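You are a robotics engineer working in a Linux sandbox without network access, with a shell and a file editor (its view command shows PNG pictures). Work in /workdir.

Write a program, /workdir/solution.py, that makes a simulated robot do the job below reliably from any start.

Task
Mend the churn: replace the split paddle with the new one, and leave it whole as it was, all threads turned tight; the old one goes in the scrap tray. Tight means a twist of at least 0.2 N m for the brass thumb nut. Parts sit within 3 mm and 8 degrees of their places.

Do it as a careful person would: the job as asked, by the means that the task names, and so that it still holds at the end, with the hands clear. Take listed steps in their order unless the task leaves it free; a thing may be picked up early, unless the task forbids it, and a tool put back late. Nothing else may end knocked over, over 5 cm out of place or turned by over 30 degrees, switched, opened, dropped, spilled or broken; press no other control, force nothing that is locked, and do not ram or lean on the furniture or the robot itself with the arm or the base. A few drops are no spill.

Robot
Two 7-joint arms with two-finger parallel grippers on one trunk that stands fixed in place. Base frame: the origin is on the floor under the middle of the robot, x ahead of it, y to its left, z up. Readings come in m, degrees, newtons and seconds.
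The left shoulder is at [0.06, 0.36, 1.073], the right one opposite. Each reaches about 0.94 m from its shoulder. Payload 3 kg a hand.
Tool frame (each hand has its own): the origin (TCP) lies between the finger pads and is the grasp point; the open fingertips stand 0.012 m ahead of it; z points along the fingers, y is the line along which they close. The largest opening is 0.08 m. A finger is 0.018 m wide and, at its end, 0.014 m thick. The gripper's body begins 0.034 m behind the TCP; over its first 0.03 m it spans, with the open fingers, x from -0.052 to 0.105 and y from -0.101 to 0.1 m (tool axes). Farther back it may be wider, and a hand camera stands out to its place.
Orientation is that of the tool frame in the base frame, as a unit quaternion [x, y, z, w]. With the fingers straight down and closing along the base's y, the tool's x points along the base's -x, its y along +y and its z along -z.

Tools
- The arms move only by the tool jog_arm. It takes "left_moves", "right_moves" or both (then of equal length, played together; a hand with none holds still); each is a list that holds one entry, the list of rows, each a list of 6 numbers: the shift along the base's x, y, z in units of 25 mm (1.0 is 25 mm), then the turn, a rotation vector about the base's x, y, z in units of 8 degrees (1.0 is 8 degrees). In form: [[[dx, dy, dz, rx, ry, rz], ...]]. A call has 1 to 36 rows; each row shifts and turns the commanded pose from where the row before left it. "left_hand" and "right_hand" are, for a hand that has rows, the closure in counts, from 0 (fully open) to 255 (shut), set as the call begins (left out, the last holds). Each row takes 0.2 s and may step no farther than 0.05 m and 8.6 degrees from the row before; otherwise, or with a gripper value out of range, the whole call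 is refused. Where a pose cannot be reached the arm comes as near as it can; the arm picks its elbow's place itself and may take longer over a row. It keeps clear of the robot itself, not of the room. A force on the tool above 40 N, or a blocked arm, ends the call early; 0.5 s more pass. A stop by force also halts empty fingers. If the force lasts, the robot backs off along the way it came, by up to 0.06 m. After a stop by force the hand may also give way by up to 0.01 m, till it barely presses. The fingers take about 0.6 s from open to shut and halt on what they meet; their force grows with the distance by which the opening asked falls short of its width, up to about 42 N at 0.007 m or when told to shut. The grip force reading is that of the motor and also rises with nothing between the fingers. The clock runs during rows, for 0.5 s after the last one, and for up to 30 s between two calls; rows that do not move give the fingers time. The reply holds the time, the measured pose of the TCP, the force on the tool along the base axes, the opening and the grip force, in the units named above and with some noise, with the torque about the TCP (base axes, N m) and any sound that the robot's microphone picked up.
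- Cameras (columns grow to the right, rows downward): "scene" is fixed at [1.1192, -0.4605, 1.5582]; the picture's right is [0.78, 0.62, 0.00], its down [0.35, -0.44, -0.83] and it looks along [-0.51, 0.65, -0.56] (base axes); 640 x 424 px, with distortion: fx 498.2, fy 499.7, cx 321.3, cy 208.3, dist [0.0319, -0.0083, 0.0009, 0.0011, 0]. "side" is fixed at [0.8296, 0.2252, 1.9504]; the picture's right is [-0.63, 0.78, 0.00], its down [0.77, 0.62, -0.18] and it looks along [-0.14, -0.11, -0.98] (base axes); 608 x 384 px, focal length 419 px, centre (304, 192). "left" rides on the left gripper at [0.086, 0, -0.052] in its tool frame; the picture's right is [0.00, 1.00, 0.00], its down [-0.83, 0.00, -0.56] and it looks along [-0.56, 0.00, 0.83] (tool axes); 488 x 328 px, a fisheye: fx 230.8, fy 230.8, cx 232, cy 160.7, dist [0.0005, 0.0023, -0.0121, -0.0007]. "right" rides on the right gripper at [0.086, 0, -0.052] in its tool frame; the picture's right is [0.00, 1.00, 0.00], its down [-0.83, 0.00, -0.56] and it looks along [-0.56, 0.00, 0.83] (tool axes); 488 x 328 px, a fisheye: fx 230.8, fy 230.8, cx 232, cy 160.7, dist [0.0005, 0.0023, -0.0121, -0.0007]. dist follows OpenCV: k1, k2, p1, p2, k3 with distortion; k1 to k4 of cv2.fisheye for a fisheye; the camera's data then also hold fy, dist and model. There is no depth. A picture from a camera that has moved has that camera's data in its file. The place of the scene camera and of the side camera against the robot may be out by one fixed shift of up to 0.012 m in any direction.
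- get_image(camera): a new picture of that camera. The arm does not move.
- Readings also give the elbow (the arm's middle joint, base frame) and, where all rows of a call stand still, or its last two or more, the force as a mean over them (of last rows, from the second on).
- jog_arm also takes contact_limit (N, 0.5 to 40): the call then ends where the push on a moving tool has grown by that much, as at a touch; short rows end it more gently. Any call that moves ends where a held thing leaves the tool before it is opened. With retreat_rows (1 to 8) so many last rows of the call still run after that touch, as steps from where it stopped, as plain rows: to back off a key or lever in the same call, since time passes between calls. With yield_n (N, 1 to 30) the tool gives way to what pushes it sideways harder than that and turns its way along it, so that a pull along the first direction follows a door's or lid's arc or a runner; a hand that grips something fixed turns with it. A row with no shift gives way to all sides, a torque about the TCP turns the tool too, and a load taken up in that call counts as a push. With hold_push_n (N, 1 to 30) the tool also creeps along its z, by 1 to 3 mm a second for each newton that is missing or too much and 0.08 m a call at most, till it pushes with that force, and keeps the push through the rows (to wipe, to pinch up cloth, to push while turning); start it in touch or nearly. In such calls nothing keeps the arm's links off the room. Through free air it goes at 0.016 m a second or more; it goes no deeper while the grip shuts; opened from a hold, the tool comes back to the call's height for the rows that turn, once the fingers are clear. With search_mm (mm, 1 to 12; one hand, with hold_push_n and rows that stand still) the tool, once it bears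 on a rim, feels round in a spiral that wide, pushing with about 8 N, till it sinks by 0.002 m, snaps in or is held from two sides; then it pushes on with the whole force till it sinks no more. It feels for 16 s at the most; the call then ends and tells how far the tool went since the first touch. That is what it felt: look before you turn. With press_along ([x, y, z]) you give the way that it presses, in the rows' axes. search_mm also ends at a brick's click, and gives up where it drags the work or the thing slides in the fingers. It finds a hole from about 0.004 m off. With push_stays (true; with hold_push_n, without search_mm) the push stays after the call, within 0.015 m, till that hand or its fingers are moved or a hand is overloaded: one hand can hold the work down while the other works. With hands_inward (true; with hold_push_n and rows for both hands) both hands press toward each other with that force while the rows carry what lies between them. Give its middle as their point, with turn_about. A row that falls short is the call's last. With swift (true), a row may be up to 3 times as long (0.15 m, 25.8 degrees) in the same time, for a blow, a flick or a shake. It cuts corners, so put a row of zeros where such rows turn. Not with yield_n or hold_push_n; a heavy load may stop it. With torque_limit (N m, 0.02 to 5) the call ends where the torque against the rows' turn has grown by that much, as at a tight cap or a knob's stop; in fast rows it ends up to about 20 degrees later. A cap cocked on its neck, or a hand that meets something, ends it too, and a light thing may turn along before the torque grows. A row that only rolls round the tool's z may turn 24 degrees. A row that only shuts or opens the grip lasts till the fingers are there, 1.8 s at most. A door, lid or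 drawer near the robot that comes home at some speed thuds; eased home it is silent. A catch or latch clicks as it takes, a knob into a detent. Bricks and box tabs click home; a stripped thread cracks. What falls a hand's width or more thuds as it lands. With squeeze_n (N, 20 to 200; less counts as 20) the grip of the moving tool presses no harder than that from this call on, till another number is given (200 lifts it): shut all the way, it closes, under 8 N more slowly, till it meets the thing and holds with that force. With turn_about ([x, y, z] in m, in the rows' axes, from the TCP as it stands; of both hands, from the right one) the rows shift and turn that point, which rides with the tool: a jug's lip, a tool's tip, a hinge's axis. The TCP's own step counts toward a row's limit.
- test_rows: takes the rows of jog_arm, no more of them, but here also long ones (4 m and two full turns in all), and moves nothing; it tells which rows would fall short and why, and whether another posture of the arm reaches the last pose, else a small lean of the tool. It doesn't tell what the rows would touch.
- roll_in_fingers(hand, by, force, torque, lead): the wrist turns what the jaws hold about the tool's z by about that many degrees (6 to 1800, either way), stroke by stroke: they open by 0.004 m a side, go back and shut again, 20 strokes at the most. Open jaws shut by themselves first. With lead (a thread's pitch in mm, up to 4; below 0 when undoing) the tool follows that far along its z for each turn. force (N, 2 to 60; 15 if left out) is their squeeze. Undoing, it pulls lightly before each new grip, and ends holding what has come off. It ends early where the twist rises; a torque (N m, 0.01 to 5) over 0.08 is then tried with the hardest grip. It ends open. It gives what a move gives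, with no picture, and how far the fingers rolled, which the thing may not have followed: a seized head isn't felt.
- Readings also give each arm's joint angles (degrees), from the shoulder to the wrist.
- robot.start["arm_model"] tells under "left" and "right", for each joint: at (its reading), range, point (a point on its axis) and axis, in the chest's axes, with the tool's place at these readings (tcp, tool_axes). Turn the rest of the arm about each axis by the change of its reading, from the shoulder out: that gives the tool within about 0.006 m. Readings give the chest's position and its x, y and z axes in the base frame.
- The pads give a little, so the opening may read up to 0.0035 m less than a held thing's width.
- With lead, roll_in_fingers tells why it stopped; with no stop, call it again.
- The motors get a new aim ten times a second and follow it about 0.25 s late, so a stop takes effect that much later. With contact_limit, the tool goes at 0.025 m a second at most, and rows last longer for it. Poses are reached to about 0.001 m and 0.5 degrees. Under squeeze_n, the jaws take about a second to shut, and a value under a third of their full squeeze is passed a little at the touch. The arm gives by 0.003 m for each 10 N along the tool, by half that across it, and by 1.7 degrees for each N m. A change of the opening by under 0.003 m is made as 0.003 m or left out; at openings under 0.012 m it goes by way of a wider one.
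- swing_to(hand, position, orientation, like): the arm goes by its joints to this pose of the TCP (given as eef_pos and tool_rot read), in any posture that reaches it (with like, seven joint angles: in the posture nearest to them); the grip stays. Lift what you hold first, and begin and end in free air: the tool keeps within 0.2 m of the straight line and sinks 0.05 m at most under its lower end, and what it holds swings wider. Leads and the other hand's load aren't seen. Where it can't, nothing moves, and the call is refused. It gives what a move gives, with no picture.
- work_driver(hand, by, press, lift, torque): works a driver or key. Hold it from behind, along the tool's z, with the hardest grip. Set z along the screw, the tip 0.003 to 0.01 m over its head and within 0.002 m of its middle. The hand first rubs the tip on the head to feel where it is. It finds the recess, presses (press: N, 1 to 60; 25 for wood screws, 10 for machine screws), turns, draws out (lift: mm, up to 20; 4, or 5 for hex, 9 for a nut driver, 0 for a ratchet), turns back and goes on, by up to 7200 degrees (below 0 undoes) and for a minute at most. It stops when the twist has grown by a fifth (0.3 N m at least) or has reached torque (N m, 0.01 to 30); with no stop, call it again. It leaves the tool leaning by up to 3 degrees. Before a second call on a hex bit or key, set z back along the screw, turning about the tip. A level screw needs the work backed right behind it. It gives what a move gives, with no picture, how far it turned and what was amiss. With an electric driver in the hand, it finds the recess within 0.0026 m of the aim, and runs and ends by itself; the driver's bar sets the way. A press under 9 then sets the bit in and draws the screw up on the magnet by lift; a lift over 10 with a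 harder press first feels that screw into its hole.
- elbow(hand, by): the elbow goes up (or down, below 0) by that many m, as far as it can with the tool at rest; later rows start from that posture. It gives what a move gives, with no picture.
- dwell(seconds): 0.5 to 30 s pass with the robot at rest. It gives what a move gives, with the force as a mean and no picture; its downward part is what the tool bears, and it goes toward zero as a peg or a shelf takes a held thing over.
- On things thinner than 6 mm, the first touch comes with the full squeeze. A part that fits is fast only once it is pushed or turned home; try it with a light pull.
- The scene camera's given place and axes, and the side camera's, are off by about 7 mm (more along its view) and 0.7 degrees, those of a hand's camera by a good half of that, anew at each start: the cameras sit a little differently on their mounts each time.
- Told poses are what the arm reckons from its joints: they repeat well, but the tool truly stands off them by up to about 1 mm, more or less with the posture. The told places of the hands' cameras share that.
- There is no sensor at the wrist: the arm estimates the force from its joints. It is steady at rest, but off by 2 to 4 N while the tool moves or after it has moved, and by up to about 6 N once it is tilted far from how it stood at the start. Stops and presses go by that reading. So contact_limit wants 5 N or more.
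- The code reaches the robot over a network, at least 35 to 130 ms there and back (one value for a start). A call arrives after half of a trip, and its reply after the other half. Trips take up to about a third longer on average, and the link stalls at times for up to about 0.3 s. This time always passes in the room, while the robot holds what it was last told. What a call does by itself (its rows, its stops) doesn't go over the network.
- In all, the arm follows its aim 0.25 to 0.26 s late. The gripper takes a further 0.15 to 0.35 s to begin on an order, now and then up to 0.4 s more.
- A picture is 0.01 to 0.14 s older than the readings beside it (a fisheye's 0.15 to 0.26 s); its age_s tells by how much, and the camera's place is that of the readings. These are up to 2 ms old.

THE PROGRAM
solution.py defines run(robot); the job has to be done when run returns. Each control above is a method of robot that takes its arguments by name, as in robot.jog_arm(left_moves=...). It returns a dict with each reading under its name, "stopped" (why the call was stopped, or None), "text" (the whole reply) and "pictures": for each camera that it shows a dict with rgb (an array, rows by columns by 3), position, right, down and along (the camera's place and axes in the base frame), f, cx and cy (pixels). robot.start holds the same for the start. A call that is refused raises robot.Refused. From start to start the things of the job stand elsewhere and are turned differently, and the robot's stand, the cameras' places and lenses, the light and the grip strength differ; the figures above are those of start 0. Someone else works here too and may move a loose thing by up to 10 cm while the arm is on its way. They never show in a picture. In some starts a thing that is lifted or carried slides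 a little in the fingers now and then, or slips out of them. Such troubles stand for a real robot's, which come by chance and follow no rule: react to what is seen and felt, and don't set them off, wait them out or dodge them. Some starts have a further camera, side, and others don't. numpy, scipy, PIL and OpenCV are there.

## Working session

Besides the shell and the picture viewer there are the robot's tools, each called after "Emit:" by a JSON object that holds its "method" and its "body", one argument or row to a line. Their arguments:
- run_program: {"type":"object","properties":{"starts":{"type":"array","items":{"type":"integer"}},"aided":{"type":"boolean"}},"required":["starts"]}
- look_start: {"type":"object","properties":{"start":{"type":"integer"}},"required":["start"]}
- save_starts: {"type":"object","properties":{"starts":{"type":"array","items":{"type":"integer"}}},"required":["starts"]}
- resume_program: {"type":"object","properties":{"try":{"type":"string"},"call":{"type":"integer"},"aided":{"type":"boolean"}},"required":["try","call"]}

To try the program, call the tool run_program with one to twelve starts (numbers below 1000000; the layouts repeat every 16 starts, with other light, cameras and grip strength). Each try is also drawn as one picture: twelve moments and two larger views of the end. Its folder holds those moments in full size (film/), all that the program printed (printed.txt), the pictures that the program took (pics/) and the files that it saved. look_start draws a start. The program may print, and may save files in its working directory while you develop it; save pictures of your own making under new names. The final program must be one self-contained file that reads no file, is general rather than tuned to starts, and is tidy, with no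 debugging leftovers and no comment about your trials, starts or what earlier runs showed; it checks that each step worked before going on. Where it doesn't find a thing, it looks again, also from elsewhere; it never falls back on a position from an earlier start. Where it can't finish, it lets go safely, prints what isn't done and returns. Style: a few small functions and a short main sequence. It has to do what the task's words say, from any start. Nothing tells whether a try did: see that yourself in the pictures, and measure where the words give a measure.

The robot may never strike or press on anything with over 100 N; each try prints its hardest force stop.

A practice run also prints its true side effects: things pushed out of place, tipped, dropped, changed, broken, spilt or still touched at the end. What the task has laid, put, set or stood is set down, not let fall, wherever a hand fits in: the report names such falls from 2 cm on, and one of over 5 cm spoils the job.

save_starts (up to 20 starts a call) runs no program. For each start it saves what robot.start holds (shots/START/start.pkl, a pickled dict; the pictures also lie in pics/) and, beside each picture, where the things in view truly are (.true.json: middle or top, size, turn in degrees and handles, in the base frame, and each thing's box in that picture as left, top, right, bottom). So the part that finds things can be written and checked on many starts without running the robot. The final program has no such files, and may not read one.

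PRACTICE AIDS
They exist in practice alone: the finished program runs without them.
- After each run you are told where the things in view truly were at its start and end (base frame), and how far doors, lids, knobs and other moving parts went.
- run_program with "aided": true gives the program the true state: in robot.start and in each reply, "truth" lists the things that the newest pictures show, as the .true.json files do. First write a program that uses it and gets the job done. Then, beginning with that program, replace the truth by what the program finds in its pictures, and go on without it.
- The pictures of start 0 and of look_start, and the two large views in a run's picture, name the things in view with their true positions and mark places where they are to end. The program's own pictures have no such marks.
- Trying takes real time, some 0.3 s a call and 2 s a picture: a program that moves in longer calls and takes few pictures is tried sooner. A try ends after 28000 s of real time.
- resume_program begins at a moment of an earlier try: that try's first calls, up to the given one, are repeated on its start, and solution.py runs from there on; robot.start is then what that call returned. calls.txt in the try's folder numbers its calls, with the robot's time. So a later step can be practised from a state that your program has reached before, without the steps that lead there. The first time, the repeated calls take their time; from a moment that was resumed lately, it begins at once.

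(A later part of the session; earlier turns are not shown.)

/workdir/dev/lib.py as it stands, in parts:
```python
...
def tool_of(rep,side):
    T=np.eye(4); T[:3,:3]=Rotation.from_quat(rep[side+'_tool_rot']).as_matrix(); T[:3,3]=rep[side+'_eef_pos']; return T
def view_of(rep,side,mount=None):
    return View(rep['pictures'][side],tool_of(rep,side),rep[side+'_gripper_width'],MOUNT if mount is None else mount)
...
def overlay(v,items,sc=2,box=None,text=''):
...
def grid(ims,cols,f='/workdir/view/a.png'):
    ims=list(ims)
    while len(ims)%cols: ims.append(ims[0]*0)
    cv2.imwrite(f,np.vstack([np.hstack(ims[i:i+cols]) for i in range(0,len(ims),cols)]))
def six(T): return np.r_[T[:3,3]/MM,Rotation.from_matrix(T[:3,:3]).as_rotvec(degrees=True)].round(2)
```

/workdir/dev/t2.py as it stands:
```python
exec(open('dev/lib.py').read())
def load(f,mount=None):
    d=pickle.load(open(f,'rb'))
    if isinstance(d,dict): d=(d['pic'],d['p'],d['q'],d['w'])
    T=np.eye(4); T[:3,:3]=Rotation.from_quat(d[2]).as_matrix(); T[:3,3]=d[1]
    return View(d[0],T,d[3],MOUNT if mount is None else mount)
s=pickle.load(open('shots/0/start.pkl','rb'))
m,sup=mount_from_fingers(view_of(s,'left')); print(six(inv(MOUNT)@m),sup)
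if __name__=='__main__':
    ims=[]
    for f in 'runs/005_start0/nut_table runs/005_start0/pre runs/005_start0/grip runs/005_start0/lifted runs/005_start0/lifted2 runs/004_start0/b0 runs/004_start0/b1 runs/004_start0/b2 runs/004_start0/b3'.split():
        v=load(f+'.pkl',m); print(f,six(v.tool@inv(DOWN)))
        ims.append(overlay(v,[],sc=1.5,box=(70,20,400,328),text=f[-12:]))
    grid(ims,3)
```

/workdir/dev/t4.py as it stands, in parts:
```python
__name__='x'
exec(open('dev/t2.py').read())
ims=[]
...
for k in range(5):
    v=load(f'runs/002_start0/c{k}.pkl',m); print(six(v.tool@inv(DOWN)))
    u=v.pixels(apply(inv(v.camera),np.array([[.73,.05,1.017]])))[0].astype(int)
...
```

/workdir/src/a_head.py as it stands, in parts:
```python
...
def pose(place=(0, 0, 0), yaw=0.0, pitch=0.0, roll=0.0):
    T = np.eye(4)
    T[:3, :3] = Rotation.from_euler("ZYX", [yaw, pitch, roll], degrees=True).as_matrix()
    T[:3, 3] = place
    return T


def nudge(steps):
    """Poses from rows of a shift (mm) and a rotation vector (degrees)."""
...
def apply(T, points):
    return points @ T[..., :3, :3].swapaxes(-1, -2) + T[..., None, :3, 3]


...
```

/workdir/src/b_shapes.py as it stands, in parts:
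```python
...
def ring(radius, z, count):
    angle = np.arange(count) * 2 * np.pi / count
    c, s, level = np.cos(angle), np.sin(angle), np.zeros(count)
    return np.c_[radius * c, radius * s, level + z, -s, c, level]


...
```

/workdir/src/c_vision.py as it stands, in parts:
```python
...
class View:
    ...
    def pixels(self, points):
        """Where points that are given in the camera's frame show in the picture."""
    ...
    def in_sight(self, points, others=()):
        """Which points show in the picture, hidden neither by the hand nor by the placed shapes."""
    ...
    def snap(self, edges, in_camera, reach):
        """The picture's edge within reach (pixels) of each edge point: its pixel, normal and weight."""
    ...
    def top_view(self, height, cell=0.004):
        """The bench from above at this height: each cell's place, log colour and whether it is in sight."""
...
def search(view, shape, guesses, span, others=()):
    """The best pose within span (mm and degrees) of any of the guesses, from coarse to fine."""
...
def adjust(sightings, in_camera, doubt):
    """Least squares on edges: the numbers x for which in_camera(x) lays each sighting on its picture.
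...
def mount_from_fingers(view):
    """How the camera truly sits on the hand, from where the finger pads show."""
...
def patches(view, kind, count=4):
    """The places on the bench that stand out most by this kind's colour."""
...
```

View /workdir/view/a.png

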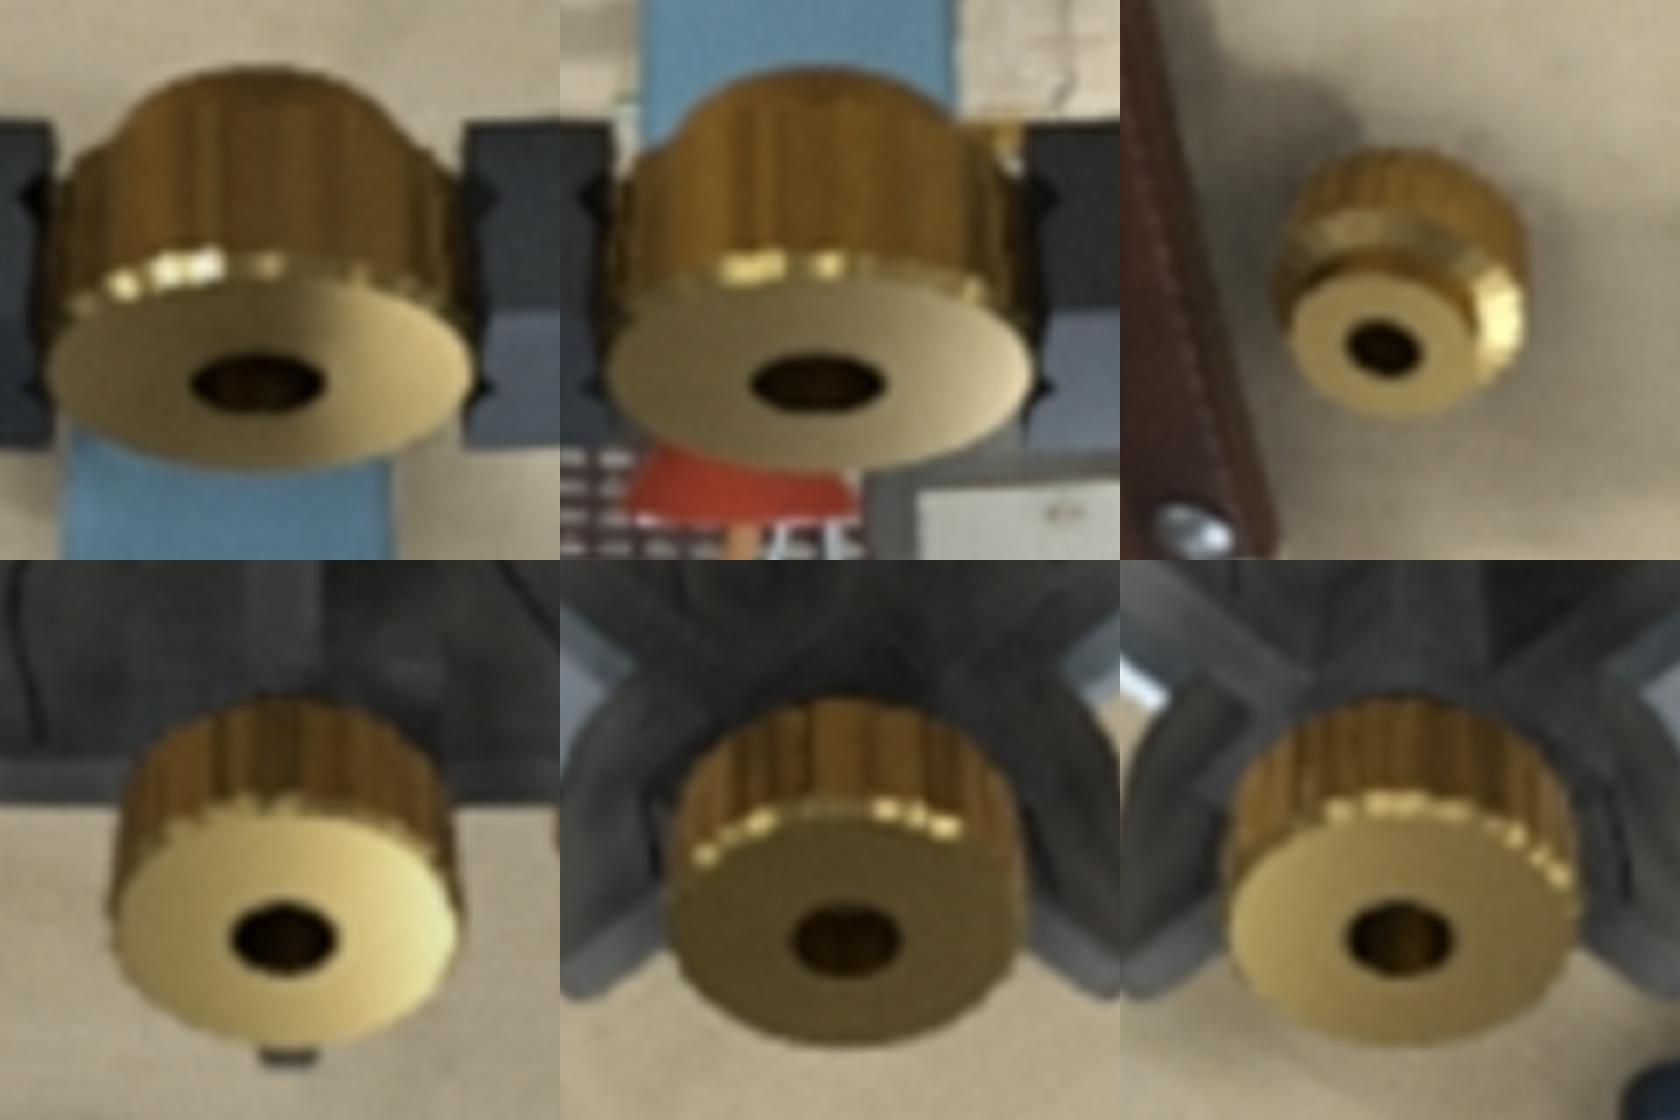

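```bash
cd /workdir; cat > dev/m7.py <<'E'
__name__='x'
exec(open('dev/t2.py').read())
from scipy.optimize import least_squares
def nut(p):
    r1,r2,z2,z3,z4,r4,rb=p
    def solid(x,y,z):
        r=np.hypot(x,y); R=np.interp(z,[0,z4,z3,z2,18],[r4,r4,r2,r2,r1])
        return (z>0.25)&(z<17.75)&(r>rb+.25)&(r<R-.3)
    return Shape(np.vstack([ring(r1,18,40),ring(rb,18,20),ring(r2,z2,40),ring(r2,z3,40),ring(r4,z4,28),ring(r4,0,28)]),solid)
C=[load(f'runs/002_start0/c{k}.pkl',m) for k in range(5)]
B=[load(f'runs/004_start0/b{k}.pkl',m) for k in range(4)]
U=load('runs/005_start0/nut_table.pkl',m)
ch0=pose((.73,.05,.86))
# unknown: nut dims 7, mount 6, churn 3, hand 3, upside 2
p0=np.r_[13,14,17,7,4,10,4.1]
up=None
best=(0,None)
for dx in range(-30,31,5):
  for dy in range(-30,31,5):
    pass
pl=patches(U,THE_NUT); print(pl)
up=search(U,nut(p0),[pose((*pl[0],.878),pitch=180)],(8,8,0,0,0,0)); print(six(up))
def items(x):
    N=nut(p0+x[:7]); M=m@nudge(x[7:13]); ch=ch0@nudge([*x[13:16],0,0,0]); out=[]
    for v in C+B+[U]: v.mount=M
    for v in C:
        out+= [(v,N,ch@NUT_SEAT,()),(v,CHURN,ch,[(PADDLE,ch@PADDLE_SEAT),(N,ch@NUT_SEAT)]),(v,PADDLE,ch@PADDLE_SEAT,[(N,ch@NUT_SEAT)])]
    for v in B:
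        out+=[(v,N,v.tool@inv(DOWN)@pose((0,0,-.015))@nudge([x[16],x[17],x[18],0,x[19],0]),()),(v,CHURN,ch,[(PADDLE,ch@PADDLE_SEAT)]),(v,PADDLE,ch@PADDLE_SEAT,())]
    out+=[(U,N,up@nudge([x[20],x[21],0,0,0,0]),())]
    return out
x=np.zeros(22); x[18]=2
for reach in (4,3,2,2,1.5,1.5,1.2):
    its=items(x); sel=[]; sn=[]
    for v,S,T,o in its:
        k=v.in_sight(apply(T,S.edges[:,:3]*MM),[(S,T),*o]); sel.append(k); sn.append(v.snap(S.edges[k],inv(v.camera)@T,reach))
    def res(x):
        r=[((v.pixels(apply(inv(v.camera)@T,S.edges[k,:3]*MM))-t)*n).sum(1)*np.sqrt(w) for (v,S,T,o),k,(t,n,w) in zip(items(x),sel,sn)]
        return np.r_[np.concatenate(r),x*.05]
    x=least_squares(res,x,loss='cauchy',f_scale=.25*reach,diff_step=None,x_scale=1.0).x
print('dims',p0+x[:7],'mount',x[7:13],'churn',x[13:16],'hand',x[16:20])
its=items(x)
for v in C[:3]+B[:3]:
    xx,sup=adjust([(v,v.hand.edges)],lambda x:[inv(v.camera)@v.tool@nudge(x)],(3,3,3,0,0,0)); print('pads',xx[:3],sup)
ims=[]
for i in (0,3,9,15,21,27):
    v,S,T,o=its[i]; u=v.pixels(apply(inv(v.camera)@T,np.array([[0,0,.009]])))[0].astype(int)
    ims.append(overlay(v,[(S,T)],sc=6,box=(u[0]-40,u[1]-40,u[0]+40,u[1]+40)))
grid(ims,3)
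E
python3 dev/m7.py
```

```text
[ 0.13 -0.94 -6.04  0.    0.01  0.02] 0.9864864864864865
[[ 0.726  0.148]
 [ 0.722 -0.032]]
[729.41 148.16 878.     0.   180.     0.  ]
dims [13.0372 14.0606 17.2113  6.2176  5.2964 10.0571  4.0449] mount [-0.047  -0.574   0.2565 -0.2097  0.0274  0.1068] churn [ 0.2013 -0.2848  0.9518] hand [-0.6979 -0.1734  2.8403  0.4019]
pads [ 0.1526 -0.0591  0.1554] 1.0
pads [ 0.0958 -0.0705  0.2241] 1.0
pads [ 0.1997 -0.065   0.1747] 0.9864864864864865
pads [ 0.0262 -0.1635  0.2596] 0.9324324324324325
pads [-0.0386 -0.1617  0.2455] 0.9594594594594594
pads [-0.0184 -0.2029  0.2813] 1.0
```

View /workdir/view/a.png

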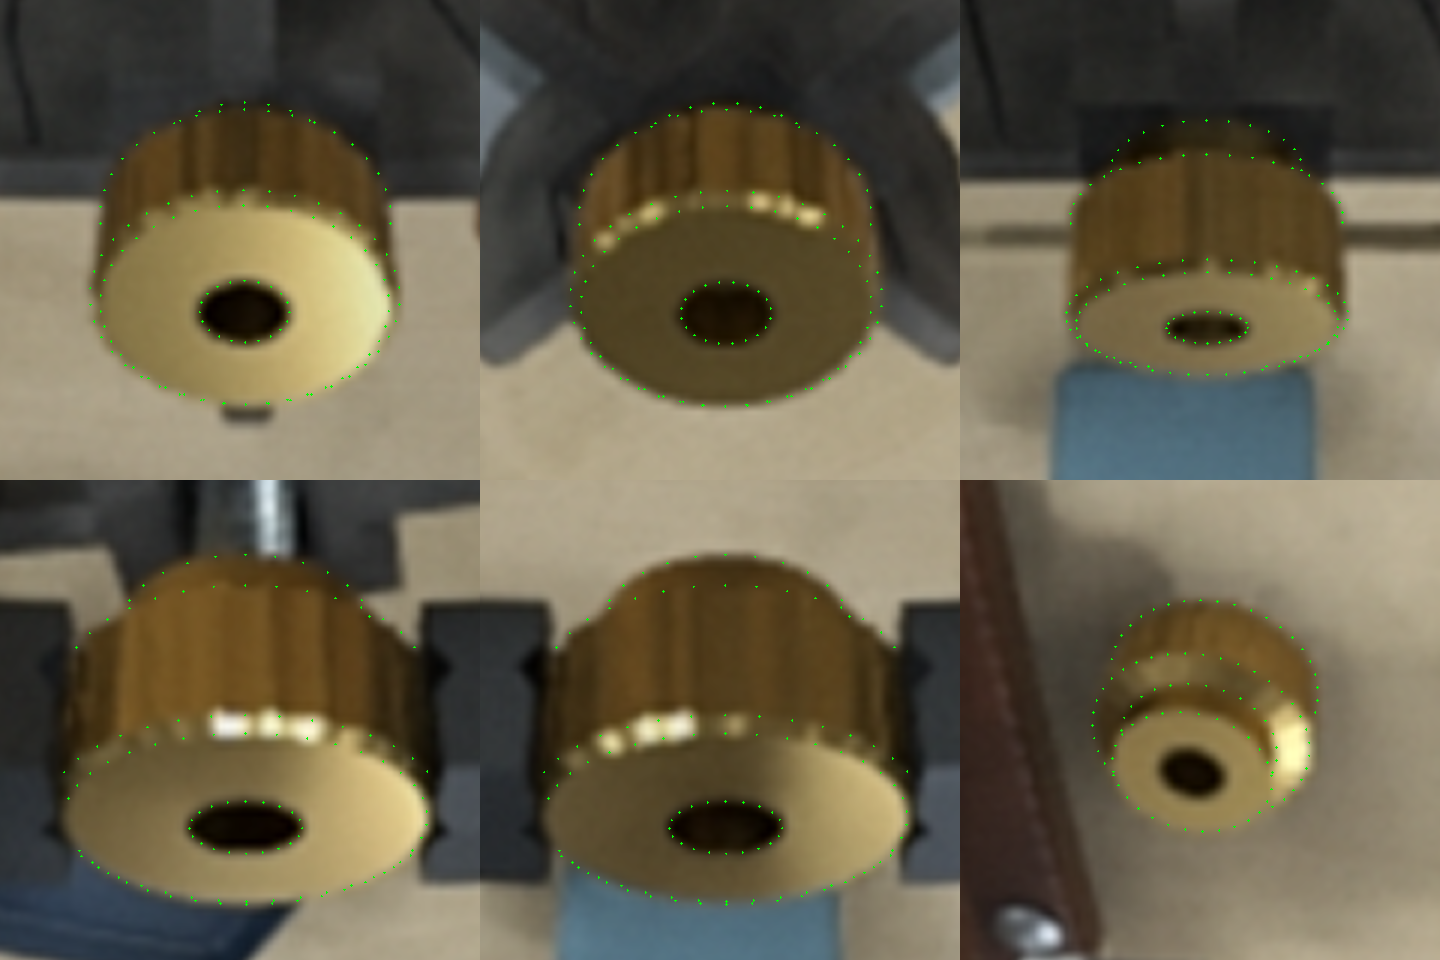

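```bash
cd /workdir; ls runs/005_start0 runs/005_start0/film | head -50; cat > dev/t5.py <<'E'
exec(open('dev/lib.py').read())
def proj(p,P):
    R=np.array([p['right'],p['down'],p['along']]); c=(P-np.array(p['position']))@R.T
    K=np.array([[p['f'],0,p['cx']],[0,p.get('fy',p['f']),p['cy']],[0,0,1.]])
    return cv2.projectPoints(c,np.zeros(3),np.zeros(3),K,np.array(p.get('dist',[0]*5),float))[0][:,0]
ims=[]
for i,cam,side in [(0,'scene','right'),(3,'scene','right'),(15,'scene','right'),(0,'side','left'),(5,'side','left'),(0,'side','right')]:
    s=pickle.load(open(f'shots/{i}/start.pkl','rb'))
    if cam not in s['pictures']: continue
    p=s['pictures'][cam]; T=tool_of(s,side); sc=2.5 if cam=='scene' else 3.5
    im=cv2.resize(p['rgb'][:,:,::-1],None,fx=sc,fy=sc,interpolation=cv2.INTER_CUBIC)
    for xs,ys in(((-.032,.032),(-.1,.1)),((-.052,.105),(-.025,.025))):
        P=np.array([[xs[a],ys[b],-.034] for a,b in((0,0),(0,1),(1,1),(1,0))])
        cv2.polylines(im,[(proj(p,apply(T,P))*sc).astype(np.int32)],True,(0,255,0),1)
    u=(proj(p,apply(T,np.array([[0,0,-.06]])))[0]*sc).astype(int)
    im=cv2.copyMakeBorder(im,300,300,300,300,0); ims.append(im[u[1]+50:u[1]+550,u[0]+20:u[0]+580])
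grid([i for i in ims if i.shape[:2]==(500,560)],3)
E
python3 dev/t5.py
```

```text
runs/005_start0:
calls.txt
film
film.png
grip.pkl
lifted.pkl
lifted2.pkl
nut_table.pkl
pics
pre.pkl
printed.txt
solution.py

runs/005_start0/film:
00_226s.png
01_245s.png
02_245s.png
03_259s.png
04_259s.png
05_272s.png
06_272s.png
07_288s.png
08_288s.png
09_304s.png
10_304s.png
11_306s.png
```

View /workdir/view/a.png

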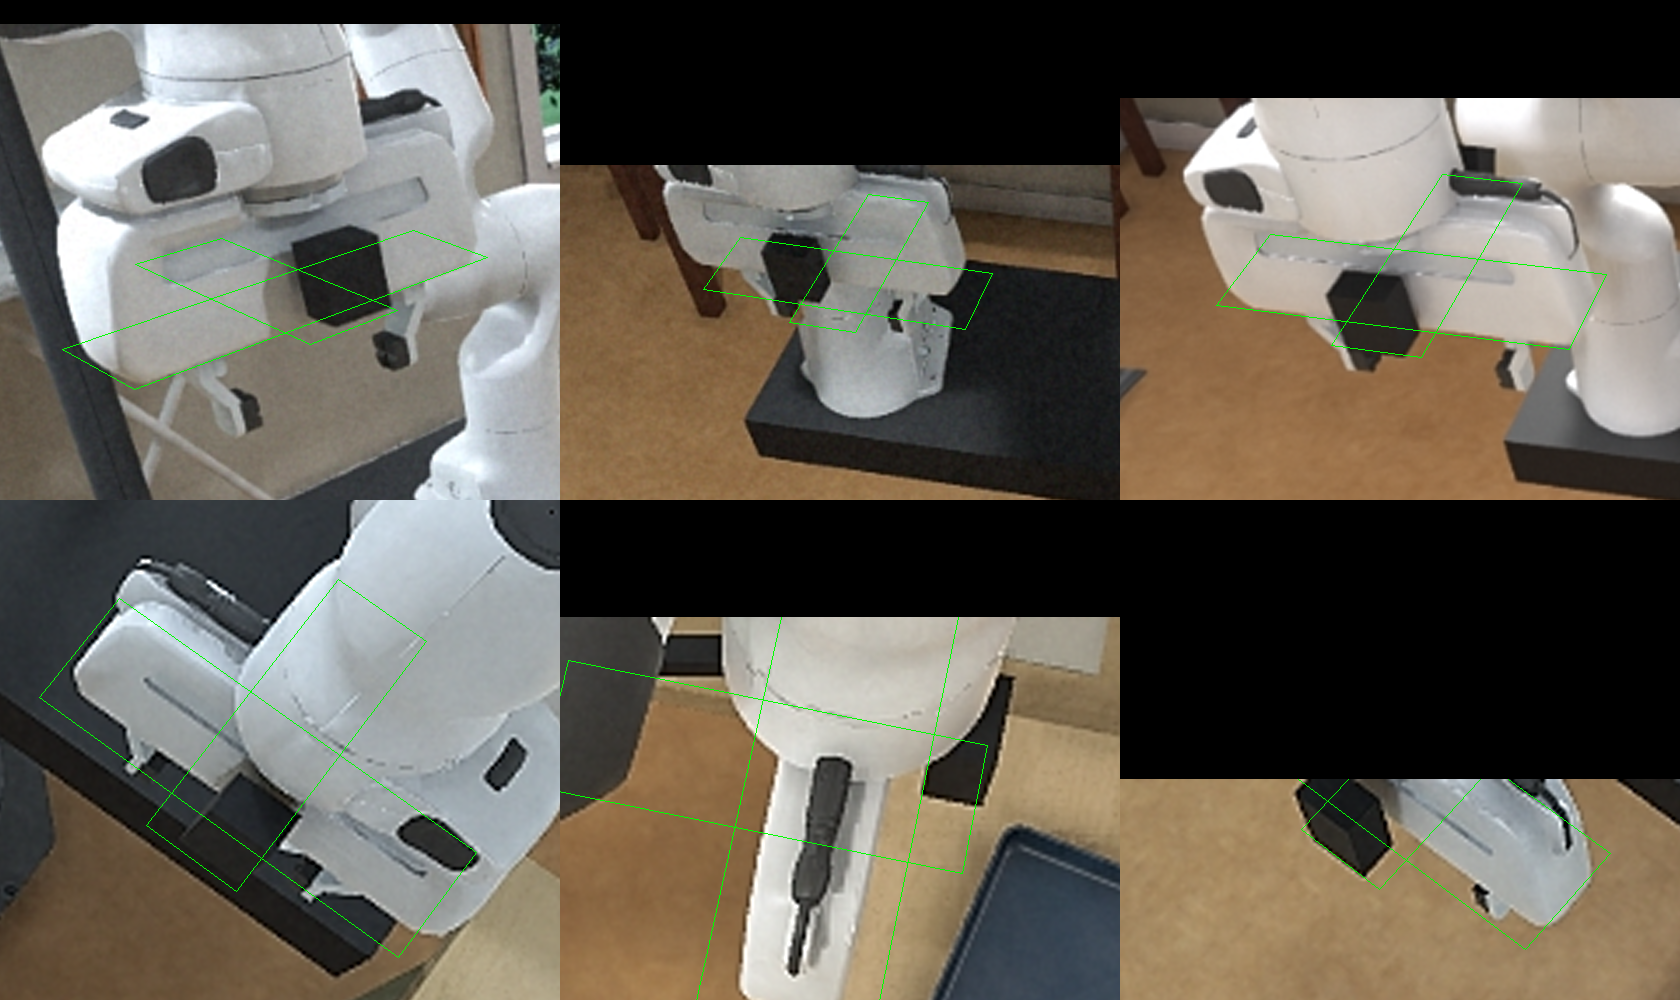

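```bash
cd /workdir; cat > dev/t6.py <<'E'
exec(open('dev/lib.py').read())
ims=[]
for i in range(16):
    s=pickle.load(open(f'shots/{i}/start.pkl','rb'))
    v=view_of(s,'left'); v.mount,_=mount_from_fingers(v)
    pl,c,seen=v.top_view(0)
    c=c.astype(np.float32)
    sm=cv2.GaussianBlur(c,(0,0),1)
    grad=np.hypot(*np.gradient(sm[...,1]))
    hue=np.ptp(sm,axis=2)
    bare=seen&(hue<0.22)&(abs(sm[...,1])<0.6)&(grad<0.045)
    d=cv2.distanceTransform(bare.astype(np.uint8),cv2.DIST_L2,5)*.004
    im=np.clip(np.exp(c)*170,0,255).astype(np.uint8)[:,:,::-1]*seen[...,None]
    im=im.copy(); im[d>0.045]=(im[d>0.045]*.5+(0,100,0)).astype(np.uint8); im[(~bare)&seen]=(im[(~bare)&seen]*.7+(0,0,70)).astype(np.uint8)
    im=cv2.resize(im[::-1,::-1],None,fx=1.5,fy=1.5); cv2.putText(im,str(i),(4,14),0,.5,(255,255,0),1); ims.append(im)
grid(ims,4)
E
python3 dev/t6.py
```

```text
(no output)
```

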